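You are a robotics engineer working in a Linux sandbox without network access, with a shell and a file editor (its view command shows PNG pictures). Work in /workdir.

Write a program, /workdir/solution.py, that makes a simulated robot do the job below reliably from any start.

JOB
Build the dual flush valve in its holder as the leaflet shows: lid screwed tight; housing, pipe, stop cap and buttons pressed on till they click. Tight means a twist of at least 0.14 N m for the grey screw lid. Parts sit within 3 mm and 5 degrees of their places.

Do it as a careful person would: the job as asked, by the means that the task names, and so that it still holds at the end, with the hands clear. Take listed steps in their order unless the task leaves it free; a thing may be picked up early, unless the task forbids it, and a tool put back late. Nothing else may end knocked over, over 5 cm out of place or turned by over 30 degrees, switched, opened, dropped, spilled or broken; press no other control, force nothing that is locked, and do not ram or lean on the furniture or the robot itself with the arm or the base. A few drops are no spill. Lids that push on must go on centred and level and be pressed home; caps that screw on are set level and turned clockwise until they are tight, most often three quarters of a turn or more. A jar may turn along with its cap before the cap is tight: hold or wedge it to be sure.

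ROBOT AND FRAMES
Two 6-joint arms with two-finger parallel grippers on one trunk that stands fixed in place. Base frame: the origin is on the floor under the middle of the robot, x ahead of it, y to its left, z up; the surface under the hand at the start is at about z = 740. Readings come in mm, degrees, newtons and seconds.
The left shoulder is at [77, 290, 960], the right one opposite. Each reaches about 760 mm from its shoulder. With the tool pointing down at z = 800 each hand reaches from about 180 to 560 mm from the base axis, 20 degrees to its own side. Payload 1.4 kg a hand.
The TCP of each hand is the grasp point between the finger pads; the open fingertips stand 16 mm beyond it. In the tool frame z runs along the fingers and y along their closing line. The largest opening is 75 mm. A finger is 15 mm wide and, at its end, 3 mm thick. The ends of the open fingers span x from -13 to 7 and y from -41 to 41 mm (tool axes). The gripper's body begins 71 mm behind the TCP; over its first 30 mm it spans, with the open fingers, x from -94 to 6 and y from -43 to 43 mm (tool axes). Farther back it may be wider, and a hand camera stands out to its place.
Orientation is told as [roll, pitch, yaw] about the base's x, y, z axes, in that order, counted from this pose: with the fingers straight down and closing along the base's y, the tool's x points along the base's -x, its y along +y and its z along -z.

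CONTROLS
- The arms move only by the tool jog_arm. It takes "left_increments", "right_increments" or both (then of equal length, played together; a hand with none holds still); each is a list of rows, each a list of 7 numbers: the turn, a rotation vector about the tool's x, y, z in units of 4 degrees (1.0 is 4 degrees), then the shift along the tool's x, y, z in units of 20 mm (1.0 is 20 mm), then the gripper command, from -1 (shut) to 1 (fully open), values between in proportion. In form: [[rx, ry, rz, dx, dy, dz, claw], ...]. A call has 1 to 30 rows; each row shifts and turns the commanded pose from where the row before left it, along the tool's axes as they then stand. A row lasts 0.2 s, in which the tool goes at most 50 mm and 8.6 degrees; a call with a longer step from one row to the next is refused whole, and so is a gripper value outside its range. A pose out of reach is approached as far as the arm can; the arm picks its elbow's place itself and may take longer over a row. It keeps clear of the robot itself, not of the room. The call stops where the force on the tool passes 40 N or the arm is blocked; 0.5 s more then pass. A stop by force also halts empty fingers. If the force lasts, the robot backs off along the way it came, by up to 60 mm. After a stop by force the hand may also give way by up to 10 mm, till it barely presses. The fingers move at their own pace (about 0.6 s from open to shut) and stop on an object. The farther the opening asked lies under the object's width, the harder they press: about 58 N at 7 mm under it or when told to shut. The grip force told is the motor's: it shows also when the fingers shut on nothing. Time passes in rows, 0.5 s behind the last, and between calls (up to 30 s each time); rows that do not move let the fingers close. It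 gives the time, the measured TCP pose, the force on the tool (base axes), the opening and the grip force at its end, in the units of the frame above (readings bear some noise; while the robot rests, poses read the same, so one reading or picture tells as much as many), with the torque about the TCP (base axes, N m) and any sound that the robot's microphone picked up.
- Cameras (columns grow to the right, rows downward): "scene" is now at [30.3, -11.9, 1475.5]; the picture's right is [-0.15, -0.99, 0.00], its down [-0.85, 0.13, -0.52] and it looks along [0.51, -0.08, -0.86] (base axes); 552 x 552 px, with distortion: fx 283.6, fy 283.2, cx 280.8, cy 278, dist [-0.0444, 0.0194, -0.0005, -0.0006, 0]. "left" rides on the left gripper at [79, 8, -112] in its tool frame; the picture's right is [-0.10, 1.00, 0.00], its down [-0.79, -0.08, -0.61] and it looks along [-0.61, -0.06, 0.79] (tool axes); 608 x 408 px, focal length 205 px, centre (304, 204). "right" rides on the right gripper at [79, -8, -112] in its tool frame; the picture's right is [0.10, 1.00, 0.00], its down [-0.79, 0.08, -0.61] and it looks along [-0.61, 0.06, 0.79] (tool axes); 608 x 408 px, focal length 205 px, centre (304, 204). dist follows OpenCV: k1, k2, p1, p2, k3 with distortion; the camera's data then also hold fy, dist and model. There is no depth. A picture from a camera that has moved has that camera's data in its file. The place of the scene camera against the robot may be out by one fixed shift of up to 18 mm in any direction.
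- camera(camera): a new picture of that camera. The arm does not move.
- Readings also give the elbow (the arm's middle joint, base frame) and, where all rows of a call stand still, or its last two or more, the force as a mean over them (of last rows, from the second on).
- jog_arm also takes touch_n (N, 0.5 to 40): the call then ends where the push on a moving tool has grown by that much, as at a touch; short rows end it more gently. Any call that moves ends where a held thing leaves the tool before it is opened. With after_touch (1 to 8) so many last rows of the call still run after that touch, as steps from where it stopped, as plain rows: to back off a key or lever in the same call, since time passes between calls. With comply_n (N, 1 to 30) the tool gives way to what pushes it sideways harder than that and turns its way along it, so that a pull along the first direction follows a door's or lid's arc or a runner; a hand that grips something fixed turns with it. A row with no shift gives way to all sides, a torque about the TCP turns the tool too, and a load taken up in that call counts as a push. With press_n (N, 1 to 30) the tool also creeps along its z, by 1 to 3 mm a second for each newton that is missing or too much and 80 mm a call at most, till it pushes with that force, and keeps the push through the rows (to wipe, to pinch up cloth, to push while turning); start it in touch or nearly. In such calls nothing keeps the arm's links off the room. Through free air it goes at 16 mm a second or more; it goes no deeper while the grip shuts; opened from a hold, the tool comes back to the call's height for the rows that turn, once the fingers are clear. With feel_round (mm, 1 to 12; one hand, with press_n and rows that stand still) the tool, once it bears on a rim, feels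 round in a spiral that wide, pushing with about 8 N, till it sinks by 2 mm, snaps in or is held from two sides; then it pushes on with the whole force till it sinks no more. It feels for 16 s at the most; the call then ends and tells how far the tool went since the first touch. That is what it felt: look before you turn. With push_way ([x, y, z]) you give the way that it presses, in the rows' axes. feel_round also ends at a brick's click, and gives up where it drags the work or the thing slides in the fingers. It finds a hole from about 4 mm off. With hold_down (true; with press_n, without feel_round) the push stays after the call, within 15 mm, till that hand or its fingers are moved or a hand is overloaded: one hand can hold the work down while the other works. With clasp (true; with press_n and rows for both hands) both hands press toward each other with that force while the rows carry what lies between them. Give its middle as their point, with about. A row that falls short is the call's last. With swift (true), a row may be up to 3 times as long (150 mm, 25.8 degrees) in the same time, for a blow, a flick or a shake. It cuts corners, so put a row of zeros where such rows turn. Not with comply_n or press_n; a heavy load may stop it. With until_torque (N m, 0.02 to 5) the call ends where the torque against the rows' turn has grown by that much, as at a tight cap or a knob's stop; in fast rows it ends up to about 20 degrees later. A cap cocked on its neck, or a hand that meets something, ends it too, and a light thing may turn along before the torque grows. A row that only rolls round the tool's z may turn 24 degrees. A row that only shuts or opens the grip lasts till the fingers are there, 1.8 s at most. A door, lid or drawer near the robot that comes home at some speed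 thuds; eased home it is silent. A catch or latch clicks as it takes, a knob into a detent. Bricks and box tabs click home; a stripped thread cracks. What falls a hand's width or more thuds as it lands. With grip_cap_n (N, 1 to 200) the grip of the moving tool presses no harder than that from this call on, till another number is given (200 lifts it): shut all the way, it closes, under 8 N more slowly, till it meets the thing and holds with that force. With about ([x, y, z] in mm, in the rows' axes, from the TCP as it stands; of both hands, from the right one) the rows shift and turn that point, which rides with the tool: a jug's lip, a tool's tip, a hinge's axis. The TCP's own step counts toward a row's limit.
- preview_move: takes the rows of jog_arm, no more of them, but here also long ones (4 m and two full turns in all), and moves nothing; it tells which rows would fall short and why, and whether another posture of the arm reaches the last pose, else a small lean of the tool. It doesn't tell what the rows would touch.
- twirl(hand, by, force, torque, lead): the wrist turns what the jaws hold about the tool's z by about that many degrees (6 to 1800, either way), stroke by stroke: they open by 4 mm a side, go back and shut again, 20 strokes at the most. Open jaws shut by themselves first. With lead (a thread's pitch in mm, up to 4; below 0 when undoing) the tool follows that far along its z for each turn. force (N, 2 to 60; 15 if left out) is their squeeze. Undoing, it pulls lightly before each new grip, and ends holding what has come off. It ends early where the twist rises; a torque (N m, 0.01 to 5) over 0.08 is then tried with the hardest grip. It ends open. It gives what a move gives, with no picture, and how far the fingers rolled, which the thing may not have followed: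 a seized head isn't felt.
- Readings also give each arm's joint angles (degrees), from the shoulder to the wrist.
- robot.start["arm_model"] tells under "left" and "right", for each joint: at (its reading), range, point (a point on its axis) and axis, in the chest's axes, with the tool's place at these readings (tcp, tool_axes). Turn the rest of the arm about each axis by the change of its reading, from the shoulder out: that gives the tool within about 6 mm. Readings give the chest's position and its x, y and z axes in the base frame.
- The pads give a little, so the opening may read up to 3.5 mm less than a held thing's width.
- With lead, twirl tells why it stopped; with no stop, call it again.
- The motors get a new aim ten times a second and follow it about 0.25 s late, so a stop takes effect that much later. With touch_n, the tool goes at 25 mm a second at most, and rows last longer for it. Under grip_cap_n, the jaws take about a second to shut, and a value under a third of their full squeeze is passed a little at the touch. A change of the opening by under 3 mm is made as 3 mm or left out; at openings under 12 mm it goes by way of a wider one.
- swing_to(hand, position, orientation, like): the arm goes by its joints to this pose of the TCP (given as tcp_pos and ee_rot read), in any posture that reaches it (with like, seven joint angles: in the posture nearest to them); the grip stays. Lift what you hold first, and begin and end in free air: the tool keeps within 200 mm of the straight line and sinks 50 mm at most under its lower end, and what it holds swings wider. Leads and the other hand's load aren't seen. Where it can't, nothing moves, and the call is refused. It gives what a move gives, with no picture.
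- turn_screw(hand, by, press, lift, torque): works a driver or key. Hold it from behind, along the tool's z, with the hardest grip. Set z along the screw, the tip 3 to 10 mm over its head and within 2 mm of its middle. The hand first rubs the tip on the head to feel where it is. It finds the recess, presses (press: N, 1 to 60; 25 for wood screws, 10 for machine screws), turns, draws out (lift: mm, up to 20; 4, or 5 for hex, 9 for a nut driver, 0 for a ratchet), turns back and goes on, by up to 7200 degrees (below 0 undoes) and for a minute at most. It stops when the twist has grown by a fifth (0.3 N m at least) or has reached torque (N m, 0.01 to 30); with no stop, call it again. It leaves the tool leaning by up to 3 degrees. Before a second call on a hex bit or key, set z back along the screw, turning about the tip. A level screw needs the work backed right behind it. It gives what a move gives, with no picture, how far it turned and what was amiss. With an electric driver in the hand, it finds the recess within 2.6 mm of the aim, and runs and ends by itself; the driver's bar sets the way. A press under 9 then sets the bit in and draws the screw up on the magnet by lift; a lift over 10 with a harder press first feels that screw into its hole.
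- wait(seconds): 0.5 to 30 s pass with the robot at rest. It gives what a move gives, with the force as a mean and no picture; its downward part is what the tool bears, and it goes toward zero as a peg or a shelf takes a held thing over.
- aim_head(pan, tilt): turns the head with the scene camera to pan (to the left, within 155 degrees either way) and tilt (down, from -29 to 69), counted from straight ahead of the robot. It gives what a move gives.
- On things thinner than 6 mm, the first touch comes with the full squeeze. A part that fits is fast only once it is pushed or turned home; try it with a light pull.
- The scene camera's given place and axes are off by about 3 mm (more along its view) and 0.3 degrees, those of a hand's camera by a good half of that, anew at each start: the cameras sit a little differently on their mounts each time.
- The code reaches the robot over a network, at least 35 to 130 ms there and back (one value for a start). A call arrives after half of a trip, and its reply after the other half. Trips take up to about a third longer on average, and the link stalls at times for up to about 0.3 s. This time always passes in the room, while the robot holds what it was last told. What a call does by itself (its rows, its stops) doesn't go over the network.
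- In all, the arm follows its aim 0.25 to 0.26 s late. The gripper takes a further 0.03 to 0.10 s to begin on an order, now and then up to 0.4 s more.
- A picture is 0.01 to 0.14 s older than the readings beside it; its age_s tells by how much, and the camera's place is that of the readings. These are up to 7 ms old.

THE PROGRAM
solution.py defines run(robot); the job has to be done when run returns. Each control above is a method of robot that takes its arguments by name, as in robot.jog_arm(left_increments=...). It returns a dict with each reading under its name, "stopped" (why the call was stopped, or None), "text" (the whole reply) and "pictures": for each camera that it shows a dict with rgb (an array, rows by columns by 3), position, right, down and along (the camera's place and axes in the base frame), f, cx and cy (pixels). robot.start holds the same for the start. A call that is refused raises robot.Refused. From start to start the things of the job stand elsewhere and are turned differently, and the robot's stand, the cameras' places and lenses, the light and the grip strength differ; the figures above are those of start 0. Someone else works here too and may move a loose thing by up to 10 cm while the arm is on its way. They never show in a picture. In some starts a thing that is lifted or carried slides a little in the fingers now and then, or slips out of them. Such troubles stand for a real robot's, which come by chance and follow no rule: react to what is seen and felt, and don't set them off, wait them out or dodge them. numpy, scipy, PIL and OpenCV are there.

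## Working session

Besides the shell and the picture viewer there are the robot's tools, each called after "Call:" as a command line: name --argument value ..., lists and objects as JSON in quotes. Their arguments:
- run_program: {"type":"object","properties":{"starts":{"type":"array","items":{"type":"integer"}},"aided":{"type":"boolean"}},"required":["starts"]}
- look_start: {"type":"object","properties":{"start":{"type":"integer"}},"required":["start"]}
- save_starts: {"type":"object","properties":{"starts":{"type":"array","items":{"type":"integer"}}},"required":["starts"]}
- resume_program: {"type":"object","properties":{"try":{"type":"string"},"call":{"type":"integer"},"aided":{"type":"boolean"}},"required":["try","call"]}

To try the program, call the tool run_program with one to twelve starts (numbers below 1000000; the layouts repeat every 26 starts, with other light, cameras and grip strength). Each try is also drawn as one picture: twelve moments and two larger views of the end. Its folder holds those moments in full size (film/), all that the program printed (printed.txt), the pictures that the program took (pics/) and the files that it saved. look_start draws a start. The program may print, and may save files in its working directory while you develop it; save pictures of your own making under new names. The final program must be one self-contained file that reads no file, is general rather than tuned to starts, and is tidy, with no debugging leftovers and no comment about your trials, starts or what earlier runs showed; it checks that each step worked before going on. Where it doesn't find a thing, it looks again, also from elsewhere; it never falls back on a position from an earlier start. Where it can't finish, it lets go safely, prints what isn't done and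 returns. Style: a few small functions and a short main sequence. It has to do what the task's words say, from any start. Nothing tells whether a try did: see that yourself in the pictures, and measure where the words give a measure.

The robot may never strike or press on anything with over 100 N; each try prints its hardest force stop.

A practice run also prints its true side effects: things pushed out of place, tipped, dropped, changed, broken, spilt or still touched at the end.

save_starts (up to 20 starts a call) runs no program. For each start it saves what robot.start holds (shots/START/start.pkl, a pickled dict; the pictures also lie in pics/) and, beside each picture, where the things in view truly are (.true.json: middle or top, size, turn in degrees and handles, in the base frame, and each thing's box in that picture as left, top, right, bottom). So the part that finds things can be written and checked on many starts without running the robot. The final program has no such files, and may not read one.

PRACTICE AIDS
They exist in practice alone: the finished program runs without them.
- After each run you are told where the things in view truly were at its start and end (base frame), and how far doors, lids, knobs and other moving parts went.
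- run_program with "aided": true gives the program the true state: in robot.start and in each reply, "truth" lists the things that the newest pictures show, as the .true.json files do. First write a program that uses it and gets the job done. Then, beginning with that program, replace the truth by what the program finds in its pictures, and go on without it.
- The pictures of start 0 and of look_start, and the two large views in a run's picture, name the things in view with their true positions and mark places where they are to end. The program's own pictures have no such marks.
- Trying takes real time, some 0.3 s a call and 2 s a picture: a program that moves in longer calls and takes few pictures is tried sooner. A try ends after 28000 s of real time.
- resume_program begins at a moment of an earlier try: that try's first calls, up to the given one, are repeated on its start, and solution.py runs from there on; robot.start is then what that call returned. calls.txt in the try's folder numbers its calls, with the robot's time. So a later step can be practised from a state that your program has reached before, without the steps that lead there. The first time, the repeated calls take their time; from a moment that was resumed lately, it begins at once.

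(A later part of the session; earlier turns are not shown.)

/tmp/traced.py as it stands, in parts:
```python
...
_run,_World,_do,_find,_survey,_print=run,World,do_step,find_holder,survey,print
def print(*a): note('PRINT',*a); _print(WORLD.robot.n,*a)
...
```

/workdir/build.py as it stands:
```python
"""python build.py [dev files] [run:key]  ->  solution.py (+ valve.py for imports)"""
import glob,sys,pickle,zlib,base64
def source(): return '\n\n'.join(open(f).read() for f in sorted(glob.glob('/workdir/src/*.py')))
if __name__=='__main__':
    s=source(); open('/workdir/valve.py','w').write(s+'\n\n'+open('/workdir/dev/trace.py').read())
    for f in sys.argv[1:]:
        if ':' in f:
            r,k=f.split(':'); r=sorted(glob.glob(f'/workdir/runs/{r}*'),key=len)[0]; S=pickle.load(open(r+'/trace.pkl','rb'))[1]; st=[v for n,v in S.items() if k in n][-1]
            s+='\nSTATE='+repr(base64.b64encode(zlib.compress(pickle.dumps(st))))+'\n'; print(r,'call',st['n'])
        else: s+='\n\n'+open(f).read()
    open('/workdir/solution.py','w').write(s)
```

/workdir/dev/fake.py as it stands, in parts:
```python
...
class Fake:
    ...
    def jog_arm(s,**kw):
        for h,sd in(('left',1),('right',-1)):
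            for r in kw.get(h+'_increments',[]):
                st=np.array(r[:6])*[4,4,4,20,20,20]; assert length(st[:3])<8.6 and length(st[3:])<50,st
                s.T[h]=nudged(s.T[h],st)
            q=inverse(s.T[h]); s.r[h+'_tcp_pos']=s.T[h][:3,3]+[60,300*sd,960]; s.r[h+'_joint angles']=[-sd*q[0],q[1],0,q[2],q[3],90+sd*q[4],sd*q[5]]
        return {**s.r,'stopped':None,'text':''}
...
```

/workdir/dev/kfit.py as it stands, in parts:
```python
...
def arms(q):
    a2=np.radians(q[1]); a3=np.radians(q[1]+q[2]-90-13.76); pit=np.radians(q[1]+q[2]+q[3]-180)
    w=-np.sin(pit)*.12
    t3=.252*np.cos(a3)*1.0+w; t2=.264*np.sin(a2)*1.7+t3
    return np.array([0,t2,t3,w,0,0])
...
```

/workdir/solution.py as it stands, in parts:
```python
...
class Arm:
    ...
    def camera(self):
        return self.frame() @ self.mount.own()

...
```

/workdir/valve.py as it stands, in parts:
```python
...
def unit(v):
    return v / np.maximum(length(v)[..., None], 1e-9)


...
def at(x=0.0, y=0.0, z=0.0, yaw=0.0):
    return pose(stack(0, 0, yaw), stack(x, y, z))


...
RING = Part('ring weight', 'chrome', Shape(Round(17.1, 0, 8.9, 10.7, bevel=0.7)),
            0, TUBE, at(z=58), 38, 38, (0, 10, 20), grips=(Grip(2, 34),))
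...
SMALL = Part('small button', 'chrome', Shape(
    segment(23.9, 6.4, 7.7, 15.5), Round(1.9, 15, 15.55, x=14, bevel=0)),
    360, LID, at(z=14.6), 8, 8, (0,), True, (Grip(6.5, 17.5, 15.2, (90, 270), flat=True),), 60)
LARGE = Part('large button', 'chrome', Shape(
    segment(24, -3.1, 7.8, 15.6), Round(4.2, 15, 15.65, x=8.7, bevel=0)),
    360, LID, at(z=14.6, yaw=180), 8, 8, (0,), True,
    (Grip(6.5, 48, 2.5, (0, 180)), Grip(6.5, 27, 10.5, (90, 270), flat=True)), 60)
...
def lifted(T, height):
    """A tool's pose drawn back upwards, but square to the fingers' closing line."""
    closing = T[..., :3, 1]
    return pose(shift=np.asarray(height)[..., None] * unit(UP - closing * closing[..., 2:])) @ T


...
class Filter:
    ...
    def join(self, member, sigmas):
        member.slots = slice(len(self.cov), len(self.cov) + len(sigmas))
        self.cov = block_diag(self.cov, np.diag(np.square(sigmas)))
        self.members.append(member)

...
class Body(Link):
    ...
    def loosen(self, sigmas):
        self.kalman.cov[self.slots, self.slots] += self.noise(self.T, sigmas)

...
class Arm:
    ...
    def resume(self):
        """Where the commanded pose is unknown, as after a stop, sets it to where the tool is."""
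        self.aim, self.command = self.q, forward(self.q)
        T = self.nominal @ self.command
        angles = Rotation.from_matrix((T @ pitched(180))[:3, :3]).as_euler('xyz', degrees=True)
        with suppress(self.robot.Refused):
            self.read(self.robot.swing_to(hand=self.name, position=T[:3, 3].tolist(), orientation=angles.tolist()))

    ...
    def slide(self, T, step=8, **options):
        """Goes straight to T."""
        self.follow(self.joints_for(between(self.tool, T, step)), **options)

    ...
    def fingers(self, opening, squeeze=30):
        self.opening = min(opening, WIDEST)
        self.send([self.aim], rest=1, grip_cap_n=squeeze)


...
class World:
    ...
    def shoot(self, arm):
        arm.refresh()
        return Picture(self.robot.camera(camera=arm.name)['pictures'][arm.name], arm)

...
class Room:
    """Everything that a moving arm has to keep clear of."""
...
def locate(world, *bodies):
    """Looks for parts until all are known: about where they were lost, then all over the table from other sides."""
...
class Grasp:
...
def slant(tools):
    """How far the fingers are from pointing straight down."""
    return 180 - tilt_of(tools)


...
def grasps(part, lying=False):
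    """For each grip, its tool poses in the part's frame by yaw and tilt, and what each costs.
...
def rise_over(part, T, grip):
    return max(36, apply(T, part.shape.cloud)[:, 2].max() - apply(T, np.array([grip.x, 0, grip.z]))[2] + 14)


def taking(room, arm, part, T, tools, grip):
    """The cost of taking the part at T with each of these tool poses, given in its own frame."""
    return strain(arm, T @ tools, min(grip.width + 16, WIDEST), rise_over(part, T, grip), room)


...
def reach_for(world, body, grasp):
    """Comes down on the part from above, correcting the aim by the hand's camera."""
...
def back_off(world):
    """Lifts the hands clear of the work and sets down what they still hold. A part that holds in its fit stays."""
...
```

View /workdir/v/a.png

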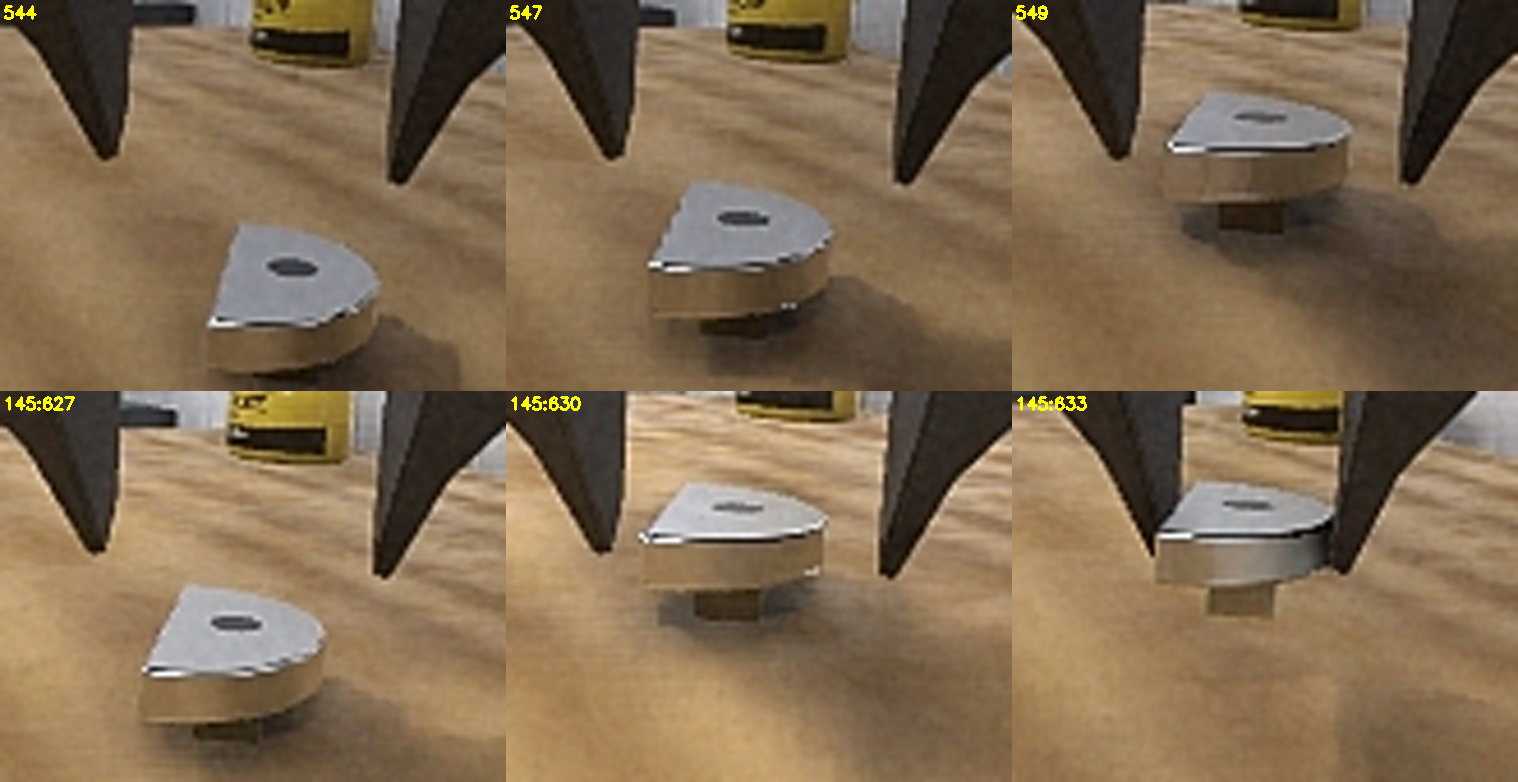

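```bash
cd /workdir && cat src/f_vision.py; cat dev/show.py
```

```text
# ---------------------------------------------------------------- pictures

# Colours as log(red / green), log(green / blue) and a small share of the log brightness against the table's.
COLOURS = {'wood': (0.21, 0.39, -0.02), 'black': (0.06, 0.04, -0.17), 'grey': (0.02, 0.02, -0.07),
           'white': (0.01, 0.03, 0.02), 'red': (0.85, 0.12, 0), 'blue': (-0.32, -0.34, -0.04),
           'green': (-0.35, 0.45, -0.04), 'yellow': (0.13, 0.82, 0.02)}
SHADES = {'black': {'grey': 0.7}, 'grey': {'white': 0.7, 'black': 0.7}, 'white': {'grey': 0.7},
          'chrome': {'white': 1, 'grey': 1, 'black': 0.9}}
NORMAL_SAMPLES = np.random.default_rng(1).normal(size=(1500, 6)) * np.linspace(0, 1.5, 1500)[:, None] ** 0.5


def sample(image, uv):
    """Values of the image at pixel positions; zero outside it."""
    flat = uv.reshape(-1, 2).astype(np.float32)
    padded = np.resize(flat, (len(flat) // 256 + 1, 256, 2))
    values = cv2.remap(image, padded, None, cv2.INTER_LINEAR).reshape(-1, *image.shape[2:])
    return values[:len(flat)].reshape(uv.shape[:-1] + image.shape[2:])


def thinned(items, count):
    return items[::len(items) // count + 1]


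@lru_cache(maxsize=None)
def gripper_depth(arm, gap, focal, width, height):
    """For each pixel of a hand camera, how far it sees before it meets its own gripper."""
    u, v = np.meshgrid(np.arange(1, width, 2) - width / 2, np.arange(1, height, 2) - height / 2)
    rays, depth = stack(u / focal, v / focal, 1), np.full(u.shape, 1e4, np.float32)
    near = (np.abs(rays[..., 0]) < 1) & (rays[..., 1] > -0.3)
    steps = np.arange(60.0, 160, 2)
    inside = gripper_distance(apply(arm.mount.local, rays[near][:, None] * steps[:, None]), gap) < 1.5
    depth[near] = np.where(inside.any(1), steps[inside.argmax(1)], 1e4)
    return cv2.resize(depth, (width, height), interpolation=cv2.INTER_NEAREST)


@dataclass
class Edges:
    """Edge points of a model as a camera should see them."""
    points: np.ndarray   # in the part's frame
    pixels: np.ndarray
    normals: np.ndarray  # in the picture
    outer: np.ndarray    # which lie on the silhouette
    J: np.ndarray        # pixels along the normal for a twist of the part
    share: float         # how much of the silhouette is in view


@dataclass
class Fit:
    T: np.ndarray        # the part's pose in the camera's frame
    info: np.ndarray
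    pull: np.ndarray
    score: float         # how well the edges agree
    proof: float         # the same, cut for a part that is largely hidden or off its colour


class Picture:
    """A hand camera's picture, to which models are fitted. Poses are in the camera's frame."""

    def __init__(self, shot, arm):
        self.focal, self.centre = shot['f'], np.array([shot['cx'], shot['cy']]) - 0.5
        self.rgb = cv2.GaussianBlur(shot['rgb'].astype(np.float32), (0, 0), 0.6)
        self.depth = gripper_depth(arm, round(arm.gap), self.focal, *self.rgb.shape[1::-1]).copy()
        self.depth[:3] = self.depth[-3:] = self.depth[:, :3] = self.depth[:, -3:] = 0
        self.faint = (3 + 0.05 * self.rgb.mean(2, keepdims=True))
        self.dx, self.dy = (cv2.Scharr(self.rgb, -1, *order) / 32 / self.faint for order in ((1, 0), (0, 1)))
        self.classes, self.maps = self.classify(), {}

    def classify(self):
        """Each pixel's chance of being of each colour. The grey gripper serves as the white reference."""
        logs = np.log(self.rgb + 4)
        hue = -np.diff(logs, axis=2)
        hue -= np.median(hue[-78:-8, 250:360], axis=(0, 1))
        wood = length(hue - COLOURS['wood'][:2]) < 0.12
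        light = np.median(logs[wood, 0]) if wood.sum() > 500 else np.log(170)
        values = np.dstack([hue, 0.15 * (logs.max(2) - light)])
        chances = {name: np.exp(-length(values - np.float32(c)) / 0.035) + 1e-30 for name, c in COLOURS.items()}
        total = sum(chances.values())
        return {name: (chance / total).astype(np.float32) for name, chance in chances.items()}

    def tint(self, colour, blur=0.7):
        if (colour, blur) not in self.maps:
            shades = {**SHADES.get(colour, {}), colour: 1}
            chance = sum(share * self.classes[name] for name, share in shades.items() if name in self.classes)
            self.maps[colour, blur] = cv2.GaussianBlur(chance, (0, 0), blur)
        return self.maps[colour, blur]

    def directions(self, blur):
        """The edges' directions, as doubled angles so that dark-light and light-dark agree."""
        if blur not in self.maps:
            xx, yy, xy = (self.dx ** 2).sum(2), (self.dy ** 2).sum(2), (self.dx * self.dy).sum(2)
            field = np.dstack([xx - yy, 2 * xy]) / (xx + yy + 1.5)[..., None]
            self.maps[blur] = cv2.GaussianBlur(field, (0, 0), blur)
        return self.maps[blur]

    def project(self, points):
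        return points[..., :2] / np.maximum(points[..., 2:], 1) * self.focal + self.centre

    def in_view(self, points, others=()):
        seen = (points[..., 2] > 30) & (points[..., 2] < sample(self.depth, self.project(points).round()))
        for shape, T in others:
            if seen.any() and length(np.cross(unit(points[seen]), apply(T, shape.middle))).min() < shape.reach:
                seen[seen] = ~shape.hides(apply(inv(T), points[seen]), inv(T)[:3, 3], -0.5)
        return seen

    def cover(self, shapes):
        """Which pixels these shapes take up, roughly."""
        mask = np.zeros(self.depth.shape, np.float32)
        for points in (apply(T, shape.cloud[:300]) for shape, T in shapes):
            if points[:, 2].min() > 30:
                cv2.fillConvexPoly(mask, cv2.convexHull(self.project(points).astype(np.int32)), 1)
        return mask

    def edges(self, shape, T, others):
        p, normal, outer = shape.outline(inv(T)[:3, 3])
        points, N = apply(T, p), normal @ T[:3, :3].T
        pixels, seen = self.project(points), self.in_view(points, others)
        share = seen[outer].mean() if outer.any() else 0.0
        inner, rim = np.flatnonzero(seen & ~outer), np.flatnonzero(seen & outer)
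        if len(inner) and len(rim):
            apart, nearest = cKDTree(pixels[rim]).query(pixels[inner])
            seen[inner[(apart < 3) & (np.abs((N[rim[nearest]] * N[inner]).sum(1)) > 0.7)]] = False
        p, N, normal = p[seen], N[seen], normal[seen]
        rate = normal * self.focal / (points[seen, 2] * length(N[:, :2]))[:, None]
        return Edges(p, pixels[seen], unit(N[:, :2]), outer[seen], np.c_[RAD * np.cross(p, rate), rate], share)

    def peaks(self, edges, span):
        """Offsets along each normal at which the picture has an edge, and how clear each is."""
        offsets = np.arange(-span, span + 0.1, 0.5)
        uv = edges.pixels[:, None] + offsets[:, None] * edges.normals[:, None]
        dx, dy, nx, ny = sample(self.dx, uv), sample(self.dy, uv), *edges.normals.T[..., None, None]
        across, along = cv2.GaussianBlur(length(dx * nx + dy * ny), (3, 1), 0), length(dx * ny - dy * nx)
        left, middle, right = across[:, :-2], across[:, 1:-1], across[:, 2:]
        peak = (middle > left) & (middle >= right) & (middle > 2 * along[:, 1:-1])
        offsets = offsets[1:-1] + peak * 0.25 * (left - right) / np.minimum(left + right - 2 * middle, -1e-6)
        return offsets, peak * middle ** 2 / (middle ** 2 + 1)

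    def coloured(self, part, T):
        """Points of the part that should show its colour. Chrome mirrors the table except on top."""
        cloud = part.shape.cloud
        if part.colour == 'chrome':
            cloud = cloud[cloud[:, 2] > cloud[:, 2].max() - 1.5]
        return cloud[:120]

    def search(self, part, T, cov, edges, others):
        """The best of many poses drawn about T, in ever closer rounds."""
        keep = thinned(np.flatnonzero(edges.outer), 110), thinned(np.flatnonzero(~edges.outer), 50)
        keep = np.concatenate(keep)
        points, normals = edges.points[keep], edges.normals[keep]
        doubled = np.c_[normals[:, 0] ** 2 - normals[:, 1] ** 2, 2 * normals.prod(1)] / len(keep)
        inside = self.coloured(part, T)
        inside = inside[self.in_view(apply(T, inside), others)][:40]
        draws = NORMAL_SAMPLES @ np.linalg.cholesky(cov).T * [1, 1, part.symmetry > 0, 1, 1, 1]
        spread, best, size = np.sqrt(((edges.J @ cov) * edges.J).sum(1).mean()), np.zeros(6), 1.0
        while spread * size > 1.2:
            blur = float(np.clip(np.round(spread * size / 3), 1, 6))
            steps = best + size * draws
            poses = nudged(T, steps)
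            score = (sample(self.directions(blur), self.project(apply(poses, points))) * doubled).sum((1, 2))
            score *= 1 + 0.5 * blur
            if len(inside):
                score += sample(self.tint(part.colour, blur), self.project(apply(poses, inside))).mean(1)
            best = steps[np.argmax(score - 0.004 * ((steps @ inv(cov)) * steps).sum(1))]
            size /= 2.5
        return best

    def fit(self, part, guess, cov, others):
        """Fits the model to the picture's edges, from a guess with this covariance. None if too little shows."""
        cov = cov + np.diag([0, 0, 400 * (part.symmetry == 0), 0, 0, 0])
        T, prior = guess, inv(cov)
        for span, sigma in ((0, 0), (4, 1.6), (3, 0.9), (2.5, 0.6)):
            edges = self.edges(part.shape, T, others)
            if edges.share < 0.2 or edges.outer.sum() < 6:
                return None
            if not span:
                T = nudged(T, self.search(part, T, cov, edges, others))
                continue
            offsets, clear = self.peaks(edges, span)
            J, step = np.c_[edges.J, edges.outer], np.zeros(7)
            trust = np.where(edges.outer, 1, 0.5) * min(0.3, 50 / len(J)) / sigma ** 2
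            off = np.r_[twist(inv(guess) @ T), 0]
            stiff = block_diag(prior, 1 / 0.2 ** 2)
            for _ in range(5):
                near = clear * np.exp(-0.5 * ((offsets - (J @ step)[:, None]) / sigma) ** 2)
                found = near.sum(1) / (near.sum(1) + 0.25)
                miss = (near * offsets).sum(1) / (near.sum(1) + 1e-9)
                info, pull = (J.T * found * trust) @ J, J.T @ (found * trust * miss)
                step = np.linalg.solve(info + stiff, pull - stiff @ off)
            T = nudged(T, step[:6])
        spill = info[:6, 6] / (info[6, 6] + stiff[6, 6])
        info, pull = info[:6, :6] - np.outer(spill, info[6, :6]), pull[:6] - spill * pull[6]
        inside = apply(T, self.coloured(part, T))
        inside = inside[self.in_view(inside, others)]
        colour = sample(self.tint(part.colour), self.project(inside)).mean() if len(inside) else 0.5
        support = np.average(found, weights=np.where(edges.outer, 1, 0.4)) / 0.75
        score = support * min(1, 0.55 + 0.65 * colour)
        return Fit(T, info, pull + info @ off[:6], score, score * min(1, 0.3 + edges.share) * min(1, 0.3 + colour))
"""python dev/show.py RUN i j k ... [-z]: overlays of a traced try's looks -> v/a.png (-z: zoom on the handled part, -r: raw beside)"""
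import sys,glob; sys.path.insert(0,'/workdir')
from valve import *
import valve
def load(run):
    r=sorted(glob.glob(f'/workdir/runs/{run}*'),key=len)[0]; L,S=pickle.load(open(r+'/trace.pkl','rb'))
    class R: start=pickle.load(open('/workdir/shots/0/start.pkl','rb')); n=0
    return World(R),L,S
def shot_of(l): return {**l['shot'],'rgb':cv2.imdecode(l['jpg'],1)[...,::-1].copy()}
def draw(w,l,k=1.0,zoom=0,raw=False,label=''):
    restore(w,l['state']); a=w.arms[l['arm']=='right']; shot=shot_of(l); pic=Picture(shot,a); cam=a.tool@a.mount.local
    im=cv2.resize(shot['rgb'][...,::-1],None,fx=k,fy=k,interpolation=cv2.INTER_CUBIC)
    for b in [] if raw else w.known():
        e=pic.edges(b.shape,inv(cam)@b.T,w.others([b],cam))
        for u,o in zip(e.pixels,e.outer):
            if o or k>2: cv2.circle(im,tuple(int(x) for x in ((u+.5)*k-.5)*16),8,(0,255,0) if o else (255,0,255),-1,cv2.LINE_AA,4)
        s=l['scores'].get(b.part.name)
        if len(e.pixels) and not zoom: cv2.putText(im,b.part.name.replace('valve ','')[:5]+(' %.2f'%s if s is not None else ''),tuple(int(x*k) for x in e.pixels.max(0)),0,.4,(255,255,255),1,cv2.LINE_AA)
    if zoom:
        b=[b for b in w.known() if b.part.name==l['body']]
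        c=pic.project(apply(inv(cam),b[0].T[:3,3])) if b else np.array([304,180])
        im=cv2.getRectSubPix(im,(zoom,zoom),tuple(float(x) for x in np.clip(c,60,[548,348])*k))
    im=im[::-1,::-1].copy() if zoom else im
    cv2.putText(im,label,(3,14),0,.5,(0,255,255),1,cv2.LINE_AA); return im
def sheet(ims,n,f='/workdir/v/a.png'):
    ims=list(ims); ims+=[ims[0]*0]*(-len(ims)%n); cv2.imwrite(f,np.vstack([np.hstack(ims[i:i+n]) for i in range(0,len(ims),n)]))
if __name__=='__main__':
    w,L,S=load(sys.argv[1]); ids=[j for a in sys.argv[2:] if a[0]!='-' for j in (range(int(a.split('-')[0]),int(a.split('-')[-1])+1))]
    raws=(True,False) if '-r' in sys.argv else (True,) if '-R' in sys.argv else (False,)
    if '-z' in sys.argv: sheet([draw(w,L[i-1],2.6,400,r,str(i)) for i in ids for r in raws],min(4,len(ids)*len(raws)))
    else: sheet([draw(w,L[i-1],1 if len(ids)>2 else 1.5,0,r,str(i)) for i in ids for r in raws],min(3,len(ids)*len(raws)))
```

```bash
cd /workdir && cat > dev/griptest.py <<'E'
FORCES=[60]
def run(robot):
    robot.camera(camera='right')
    for f in FORCES:
        r=robot.jog_arm(right_increments=[[0]*6+[-1]]*2,grip_cap_n=f); print(f,r['time'],r['right_finger_gap'],r['right_gripper_force'],[l for l in r['text'].split('\n') if not l.startswith(('left','right','chest','head','time'))])
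        robot.camera(camera='right')
E
cp dev/griptest.py solution.py
```

```text
(no output)
```

Call:
resume_program --try "048_start171" --call 549

```text
start 171: the program ran to its end; ended at 1159 s after 3 calls; force stops 0; side effects: valve large is still touched; picture: runs/049_start171/film.png
truly, at the start (base frame, mm): valve seat middle [559.0, -239.0, 798.0], turned 24.0 degrees; red seal washer middle [364.0, -303.0, 758.0], turned -135.0 degrees; grey lift tube middle [326.0, -491.0, 788.0], turned 52.0 degrees; blue float middle [429.0, -355.0, 755.0], turned 131.0 degrees; steel ring weight middle [312.0, -36.0, 744.0], turned -104.0 degrees; green float middle [242.0, -121.0, 754.0], turned -58.0 degrees; white valve housing middle [476.0, 41.0, 768.0], turned 136.0 degrees; black overflow pipe middle [284.0, -383.0, 808.0], turned -135.0 degrees; yellow stop cap middle [316.0, -216.0, 747.0], turned 53.0 degrees; grey screw lid middle [673.0, 219.0, 751.0], turned -104.0 degrees; large flush button middle [722.0, -110.0, 748.0], turned 100.0 degrees; small flush button middle [544.0, -89.0, 748.0], turned -33.0 degrees; peg board middle [323.0, -344.0, 757.0], turned -135.0 degrees
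truly, at the end (base frame, mm): valve seat middle [420.0, -142.0, 806.0], turned -136.0 degrees; red seal washer middle [423.0, -140.0, 780.0], turned -32.0 degrees; grey lift tube middle [423.0, -140.0, 830.0], turned -114.0 degrees; blue float middle [423.0, -140.0, 825.0], turned 100.0 degrees; steel ring weight middle [423.0, -140.0, 845.0], turned 121.0 degrees; green float middle [457.0, -107.0, 820.0], turned -14.0 degrees; white valve housing middle [422.0, -140.0, 828.0], turned -137.0 degrees; black overflow pipe middle [388.0, -172.0, 831.0], turned -106.0 degrees; yellow stop cap middle [457.0, -107.0, 862.0], turned 112.0 degrees; grey screw lid middle [422.0, -140.0, 886.0], turned -137.0 degrees; large flush button middle [722.0, -109.0, 748.0], turned 100.0 degrees; small flush button middle [411.0, -150.0, 898.0], turned -137.0 degrees; valve leaflet middle [659.0, -397.0, 873.0], turned -135.0 degrees; joint paste tub middle [1090.0, -44.0, 774.0], turned -145.0 degrees; lid middle [1090.0, -44.0, 804.0], turned -145.0 degrees; peg board middle [325.0, -345.0, 757.0], turned -134.0 degrees
60 1158.5 25.8 58.0 []
```

```bash
cd /workdir && cat > solution.py <<'E'
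def run(robot):
    print(robot.start['text'])
    robot.camera(camera='right')
E
```

```text
(no output)
```

Call:
resume_program --try "048_start171" --call 550

```text
start 171: the program ran to its end; ended at 1159 s after 1 calls; force stops 0; side effects: none; picture: runs/050_start171/film.png
truly, at the start (base frame, mm): valve seat middle [559.0, -239.0, 798.0], turned 24.0 degrees; red seal washer middle [364.0, -303.0, 758.0], turned -135.0 degrees; grey lift tube middle [326.0, -491.0, 788.0], turned 52.0 degrees; blue float middle [429.0, -355.0, 755.0], turned 131.0 degrees; steel ring weight middle [312.0, -36.0, 744.0], turned -104.0 degrees; green float middle [242.0, -121.0, 754.0], turned -58.0 degrees; white valve housing middle [476.0, 41.0, 768.0], turned 136.0 degrees; black overflow pipe middle [284.0, -383.0, 808.0], turned -135.0 degrees; yellow stop cap middle [316.0, -216.0, 747.0], turned 53.0 degrees; grey screw lid middle [673.0, 219.0, 751.0], turned -104.0 degrees; large flush button middle [722.0, -110.0, 748.0], turned 100.0 degrees; small flush button middle [544.0, -89.0, 748.0], turned -33.0 degrees; peg board middle [323.0, -344.0, 757.0], turned -135.0 degrees
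truly, at the end (base frame, mm): valve seat middle [420.0, -142.0, 806.0], turned -136.0 degrees; grey lift tube middle [423.0, -140.0, 830.0], turned -114.0 degrees; green float middle [457.0, -107.0, 820.0], turned -14.0 degrees; white valve housing middle [422.0, -140.0, 828.0], turned -137.0 degrees; black overflow pipe middle [388.0, -172.0, 831.0], turned -106.0 degrees; yellow stop cap middle [457.0, -107.0, 862.0], turned 112.0 degrees; grey screw lid middle [422.0, -140.0, 886.0], turned -137.0 degrees; large flush button middle [798.0, -62.0, 748.0], turned -56.0 degrees; small flush button middle [411.0, -150.0, 898.0], turned -137.0 degrees; valve leaflet middle [659.0, -397.0, 873.0], turned -135.0 degrees; joint paste tub middle [1090.0, -44.0, 774.0], turned -145.0 degrees; lid middle [1090.0, -44.0, 804.0], turned -145.0 degrees
time: 1158.9
left_tcp_pos: [226.8, 500.0, 1031.2]
left_ee_rot: [0.2, -16.2, 49.6]
left_wrist_force: [-0.3, 1.0, 0.0]
left_mean force: [0.42, 0.5, 0.42]
left_torque: [0.03, 0.01, 0.03]
left_finger_gap: 66.6
left_gripper_force: 0.1
left_joint angles: [-50.0, -6.8, 0.0, 98.6, 72.0, 90.1, -0.4]
left_elbow: [53.0, 290.9, 1222.1]
right_tcp_pos: [717.5, -108.7, 786.9]
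right_ee_rot: [-1.6, -51.1, 11.1]
right_wrist_force: [-6.3, -1.7, 3.8]
right_mean force: [-9.74, -2.26, 2.51]
right_torque: [0.03, -0.08, -0.09]
right_finger_gap: 0.0
right_gripper_force: 40.4
right_joint angles: [17.6, 77.7, 0.0, 36.1, 15.4, 96.6, 4.1]
right_elbow: [324.9, -216.0, 1015.9]
right joints allow a turn about the tool's z of: [110.0, -120.0]
chest position: [0.0, -0.1, 960.0]
chest axes: [[1.0, 0.0, 0.0], [0.0, 1.0, 0.0], [0.0, 0.0, 1.0]]
head pan, tilt: [-17.9, 58.8]
```

```bash
cd /workdir && cat > dev/griptest.py <<'E'
import numpy as np,time
FORCES=[60]
def run(robot):
    rng=np.random.default_rng(1); pos=np.zeros(3); op=2*43/75-1; time.sleep(.55)
    for i in range(40):
        gaps=[]
        for f in FORCES:
            r=robot.jog_arm(right_increments=[[0]*6+[-1]]*2,grip_cap_n=f); gaps.append(r['right_finger_gap'])
        print(i,gaps,[round(x,1) for x in r['right_tcp_pos']],end=' | ')
        if gaps[-1]<20: break
        robot.jog_arm(right_increments=[[0]*6+[op]]*2,grip_cap_n=30)
        new=np.array([0,4*(-1)**i+rng.normal(),0]); d=((new-pos)/20).round(2); pos=pos+20*d
        robot.jog_arm(right_increments=[[0,0,0,*d.tolist(),op]]+[[0]*6+[op]])
    robot.camera(camera='right')
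E
cp dev/griptest.py solution.py
```

```text
(no output)
```

Call:
resume_program --try "048_start171" --call 549

```text
start 171: the program ran to its end; ended at 1166 s after 8 calls; force stops 0; side effects: none; picture: runs/051_start171/film.png
truly, at the start (base frame, mm): valve seat middle [559.0, -239.0, 798.0], turned 24.0 degrees; red seal washer middle [364.0, -303.0, 758.0], turned -135.0 degrees; grey lift tube middle [326.0, -491.0, 788.0], turned 52.0 degrees; blue float middle [429.0, -355.0, 755.0], turned 131.0 degrees; steel ring weight middle [312.0, -36.0, 744.0], turned -104.0 degrees; green float middle [242.0, -121.0, 754.0], turned -58.0 degrees; white valve housing middle [476.0, 41.0, 768.0], turned 136.0 degrees; black overflow pipe middle [284.0, -383.0, 808.0], turned -135.0 degrees; yellow stop cap middle [316.0, -216.0, 747.0], turned 53.0 degrees; grey screw lid middle [673.0, 219.0, 751.0], turned -104.0 degrees; large flush button middle [722.0, -110.0, 748.0], turned 100.0 degrees; small flush button middle [544.0, -89.0, 748.0], turned -33.0 degrees; peg board middle [323.0, -344.0, 757.0], turned -135.0 degrees
truly, at the end (base frame, mm): valve seat middle [420.0, -142.0, 806.0], turned -136.0 degrees; grey lift tube middle [423.0, -140.0, 830.0], turned -114.0 degrees; green float middle [457.0, -107.0, 820.0], turned -14.0 degrees; white valve housing middle [422.0, -140.0, 828.0], turned -137.0 degrees; black overflow pipe middle [388.0, -172.0, 831.0], turned -106.0 degrees; yellow stop cap middle [457.0, -107.0, 862.0], turned 112.0 degrees; grey screw lid middle [422.0, -140.0, 886.0], turned -137.0 degrees; large flush button middle [765.0, -96.0, 749.0], turned 123.0 degrees; small flush button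 middle [411.0, -150.0, 898.0], turned -137.0 degrees; valve leaflet middle [659.0, -397.0, 873.0], turned -135.0 degrees; joint paste tub middle [1090.0, -44.0, 774.0], turned -145.0 degrees; lid middle [1090.0, -44.0, 804.0], turned -145.0 degrees; peg board middle [325.0, -345.0, 757.0], turned -134.0 degrees
0 [25.8] [715.0, -109.5, 782.4] | 1 [25.8] [715.2, -107.8, 782.3] | 2 [0.0] [716.1, -110.7, 783.7] |
```

```bash
cd /workdir && sed 's/^FORCES=.*/FORCES=[6,60]/' dev/griptest.py > solution.py
```

```text
(no output)
```

Call:
resume_program --try "048_start171" --call 549

```text
start 171: the program ran to its end; ended at 1179 s after 15 calls; force stops 0; side effects: none; picture: runs/052_start171/film.png
truly, at the start (base frame, mm): valve seat middle [559.0, -239.0, 798.0], turned 24.0 degrees; red seal washer middle [364.0, -303.0, 758.0], turned -135.0 degrees; grey lift tube middle [326.0, -491.0, 788.0], turned 52.0 degrees; blue float middle [429.0, -355.0, 755.0], turned 131.0 degrees; steel ring weight middle [312.0, -36.0, 744.0], turned -104.0 degrees; green float middle [242.0, -121.0, 754.0], turned -58.0 degrees; white valve housing middle [476.0, 41.0, 768.0], turned 136.0 degrees; black overflow pipe middle [284.0, -383.0, 808.0], turned -135.0 degrees; yellow stop cap middle [316.0, -216.0, 747.0], turned 53.0 degrees; grey screw lid middle [673.0, 219.0, 751.0], turned -104.0 degrees; large flush button middle [722.0, -110.0, 748.0], turned 100.0 degrees; small flush button middle [544.0, -89.0, 748.0], turned -33.0 degrees; peg board middle [323.0, -344.0, 757.0], turned -135.0 degrees
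truly, at the end (base frame, mm): valve seat middle [420.0, -142.0, 806.0], turned -136.0 degrees; grey lift tube middle [423.0, -140.0, 830.0], turned -114.0 degrees; green float middle [457.0, -107.0, 820.0], turned -14.0 degrees; white valve housing middle [422.0, -140.0, 828.0], turned -137.0 degrees; black overflow pipe middle [388.0, -172.0, 831.0], turned -106.0 degrees; yellow stop cap middle [457.0, -107.0, 862.0], turned 112.0 degrees; grey screw lid middle [422.0, -140.0, 886.0], turned -137.0 degrees; large flush button middle [751.0, -94.0, 748.0], turned -179.0 degrees; small flush button middle [411.0, -150.0, 898.0], turned -137.0 degrees; valve leaflet middle [659.0, -397.0, 873.0], turned -135.0 degrees; joint paste tub middle [1090.0, -44.0, 774.0], turned -145.0 degrees; lid middle [1090.0, -44.0, 804.0], turned -145.0 degrees; peg board middle [325.0, -345.0, 757.0], turned -134.0 degrees
0 [26.5, 25.8] [715.1, -109.6, 782.4] | 1 [26.5, 25.8] [715.3, -107.5, 782.7] | 2 [26.5, 26.2] [716.0, -111.8, 781.1] | 3 [0.3, 0.3] [712.1, -108.9, 775.2] |
```

```bash
cd /workdir && cat > dev/griptest.py <<'E'
import numpy as np
DEPTHS=[4,4,4,6,6,6,8,8,8,10,10,12,12,14,14,16,16,18,18,20,20,22]
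def run(robot):
    op=2*43/75-1; pos=np.zeros(3); s,c=np.sin(np.radians(46)),np.cos(np.radians(46)); way=np.array([.975,.222,0])
    def to(u,y,up):
        nonlocal pos
        d=((np.array([-u*c-up*s,y,u*s-up*c])-pos)/20).round(2); pos=pos+20*d; return [0,0,0,*d.tolist(),op]
    def where():
        r=robot.camera(camera='right'); t=[t for t in r['truth'] if t['name']=='large flush button'][0]; return np.array(t['centre']),t['yaw'],t['tilt']
    b=where()[0]; p0=np.array(robot.start['right_tcp_pos']); u0=(p0-b)@way
    for i,u in enumerate(DEPTHS):
        y=2.5*(-1)**i; r=robot.jog_arm(right_increments=[to(u,y,18),to(u,y,18),to(u,y,12),to(u,y,6),to(u,y,0),to(u,y,0)]); p=np.array(r['right_tcp_pos'])
        g=robot.jog_arm(right_increments=[[0]*6+[-1]]*2,grip_cap_n=60)['right_finger_gap']
        robot.jog_arm(right_increments=[[0]*6+[op]]*2,grip_cap_n=30); n,yaw,tilt=where()
        print(f'u {(p-b)@way-u0:.1f} z {p[2]-p0[2]:.1f} gap {g} moved {(n-b)@way:.1f} yaw {yaw} tilt {tilt}'); b=n
        if g<20: break
E
cp dev/griptest.py solution.py
```

```text
(no output)
```

Call:
resume_program --try "048_start171" --call 549 --aided true

```text
start 171: the program ran to its end; ended at 1179 s after 21 calls; force stops 0; side effects: none; picture: runs/053_start171/film.png
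truly, at the start (base frame, mm): valve seat middle [559.0, -239.0, 798.0], turned 24.0 degrees; red seal washer middle [364.0, -303.0, 758.0], turned -135.0 degrees; grey lift tube middle [326.0, -491.0, 788.0], turned 52.0 degrees; blue float middle [429.0, -355.0, 755.0], turned 131.0 degrees; steel ring weight middle [312.0, -36.0, 744.0], turned -104.0 degrees; green float middle [242.0, -121.0, 754.0], turned -58.0 degrees; white valve housing middle [476.0, 41.0, 768.0], turned 136.0 degrees; black overflow pipe middle [284.0, -383.0, 808.0], turned -135.0 degrees; yellow stop cap middle [316.0, -216.0, 747.0], turned 53.0 degrees; grey screw lid middle [673.0, 219.0, 751.0], turned -104.0 degrees; large flush button middle [722.0, -110.0, 748.0], turned 100.0 degrees; small flush button middle [544.0, -89.0, 748.0], turned -33.0 degrees; peg board middle [323.0, -344.0, 757.0], turned -135.0 degrees
truly, at the end (base frame, mm): valve seat middle [420.0, -142.0, 806.0], turned -136.0 degrees; grey lift tube middle [423.0, -140.0, 830.0], turned -114.0 degrees; green float middle [457.0, -107.0, 820.0], turned -14.0 degrees; white valve housing middle [422.0, -140.0, 828.0], turned -137.0 degrees; black overflow pipe middle [388.0, -172.0, 831.0], turned -106.0 degrees; yellow stop cap middle [457.0, -107.0, 862.0], turned 112.0 degrees; grey screw lid middle [422.0, -140.0, 886.0], turned -137.0 degrees; large flush button middle [756.0, -106.0, 749.0], turned 117.0 degrees; small flush button middle [411.0, -150.0, 898.0], turned -137.0 degrees; valve leaflet middle [659.0, -397.0, 873.0], turned -135.0 degrees; joint paste tub middle [1090.0, -44.0, 774.0], turned -145.0 degrees; lid middle [1090.0, -44.0, 804.0], turned -145.0 degrees
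u 0.7 z -3.8 gap 25.8 moved 0.0 yaw 100.0 tilt 0
u 0.8 z -1.9 gap 25.8 moved 3.6 yaw 100.0 tilt 0
u -2.3 z -2.6 gap 25.2 moved 0.5 yaw 101.0 tilt 0
u -3.2 z -2.6 gap 24.1 moved 7.3 yaw 104.0 tilt 0
u -4.6 z 1.1 gap 0.0 moved 22.6 yaw 117.0 tilt 40
```

```bash
cd /workdir && sed -i 's/^DEPTHS=.*/DEPTHS=[8,8,8,8,10,10,12,12,14,14,16,16,18,18,20,20,23,23,26,26,29,29]/' dev/griptest.py && cp dev/griptest.py solution.py
```

```text
(no output)
```

Call:
resume_program --try "048_start171" --call 549 --aided true

```text
start 171: the program ran to its end; ended at 1174 s after 17 calls; force stops 0; side effects: none; picture: runs/054_start171/film.png
truly, at the start (base frame, mm): valve seat middle [559.0, -239.0, 798.0], turned 24.0 degrees; red seal washer middle [364.0, -303.0, 758.0], turned -135.0 degrees; grey lift tube middle [326.0, -491.0, 788.0], turned 52.0 degrees; blue float middle [429.0, -355.0, 755.0], turned 131.0 degrees; steel ring weight middle [312.0, -36.0, 744.0], turned -104.0 degrees; green float middle [242.0, -121.0, 754.0], turned -58.0 degrees; white valve housing middle [476.0, 41.0, 768.0], turned 136.0 degrees; black overflow pipe middle [284.0, -383.0, 808.0], turned -135.0 degrees; yellow stop cap middle [316.0, -216.0, 747.0], turned 53.0 degrees; grey screw lid middle [673.0, 219.0, 751.0], turned -104.0 degrees; large flush button middle [722.0, -110.0, 748.0], turned 100.0 degrees; small flush button middle [544.0, -89.0, 748.0], turned -33.0 degrees; peg board middle [323.0, -344.0, 757.0], turned -135.0 degrees
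truly, at the end (base frame, mm): valve seat middle [420.0, -142.0, 806.0], turned -136.0 degrees; grey lift tube middle [423.0, -140.0, 830.0], turned -114.0 degrees; green float middle [457.0, -107.0, 820.0], turned -14.0 degrees; white valve housing middle [422.0, -140.0, 828.0], turned -137.0 degrees; black overflow pipe middle [388.0, -172.0, 831.0], turned -106.0 degrees; yellow stop cap middle [457.0, -107.0, 862.0], turned 112.0 degrees; grey screw lid middle [422.0, -140.0, 886.0], turned -137.0 degrees; large flush button middle [788.0, -26.0, 748.0], turned -112.0 degrees; small flush button middle [411.0, -150.0, 898.0], turned -137.0 degrees; valve leaflet middle [659.0, -397.0, 873.0], turned -135.0 degrees; joint paste tub middle [1090.0, -44.0, 774.0], turned -145.0 degrees; lid middle [1090.0, -44.0, 804.0], turned -145.0 degrees
u 7.4 z -2.3 gap 26.2 moved 0.2 yaw 100.0 tilt 0
u 3.8 z -6.8 gap 26.2 moved 6.1 yaw 100.0 tilt 0
u -1.6 z -2.6 gap 23.8 moved 1.2 yaw 105.0 tilt 0
u -4.8 z -6.5 gap 0.0 moved 75.5 yaw -112.0 tilt 0
```

```bash
cd /workdir && cat > dev/depth.py <<'E'
def pick(w,body,lo,hi):
    part,room=body.part,Room(w); poses,costs=grasps(part)
    take=np.array([[taking(room,arm,part,body.T,tools,g) for g,tools in zip(part.grips,poses)] for arm in w.arms])+costs
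    lean=slant(poses)*np.sign(-poses[...,2,0]); take=take+np.where((lean>=lo)&(lean<=hi),0,np.inf)-lean/8*(lo>30)
    if take.min()>14: return
    a,g,y,t=np.unravel_index(take.argmin(),take.shape); return w.arms[a],poses[g,y,t],part.grips[g],lean[g,y,t]
def trial(w,body,arm,T,g,du):
    out=-unit(T[:3,0]*[1,1,0]); grasp=Grasp(arm,at(*du*out)@T,g.width,g.flat,rise_over(body.part,body.T,g))
    reach_for(w,body,grasp); before=np.array(TRUTH[body.part]['centre']); way=body.T[:3,:3]@out
    arm.fingers(0,body.part.squeeze); gap=arm.gap; w.shoot(arm); moved=(np.array(TRUTH[body.part]['centre'])-before)@way
    arm.fingers(g.width+16); arm.resume(); arm.slide(lifted(arm.tool,36),rest=2); body.loosen([.1,.1,4,3,3,.1])
    return gap,moved
def do_step(w,body):
    if body.part not in (SMALL,LARGE,RING): return
    for lo,hi in ((41,55),(-10,16)):
        try:
            if not locate(w,body) or TRUTH[body.part]['tilt']>5: return
            p=pick(w,body,lo,hi)
            if not p: continue
            arm,T,g,lean=p; res=[]
            try:
                for sweep in ((0,3,6,9,12,15),(-2,-4,-6,-8,-10,-12)):
                    for du in sweep:
                        gap,moved=trial(w,body,arm,T,g,du); res.append((du,gap,moved))
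                        if gap<max(r[1] for r in res)-.9 or abs(moved)>3: break
            finally: _print(body.part.name[:5],g.width,round(lean),' '.join(f'{d}:{x-g.width:.1f}'+(f'({m:.0f})' if abs(m)>1.5 else '') for d,x,m in sorted(res)))
        except Trouble as e:
            _print('  ',e)
            with suppress(Trouble): back_off(w)
E
python build.py dev/trace.py dev/depth.py
```

```text
(no output)
```

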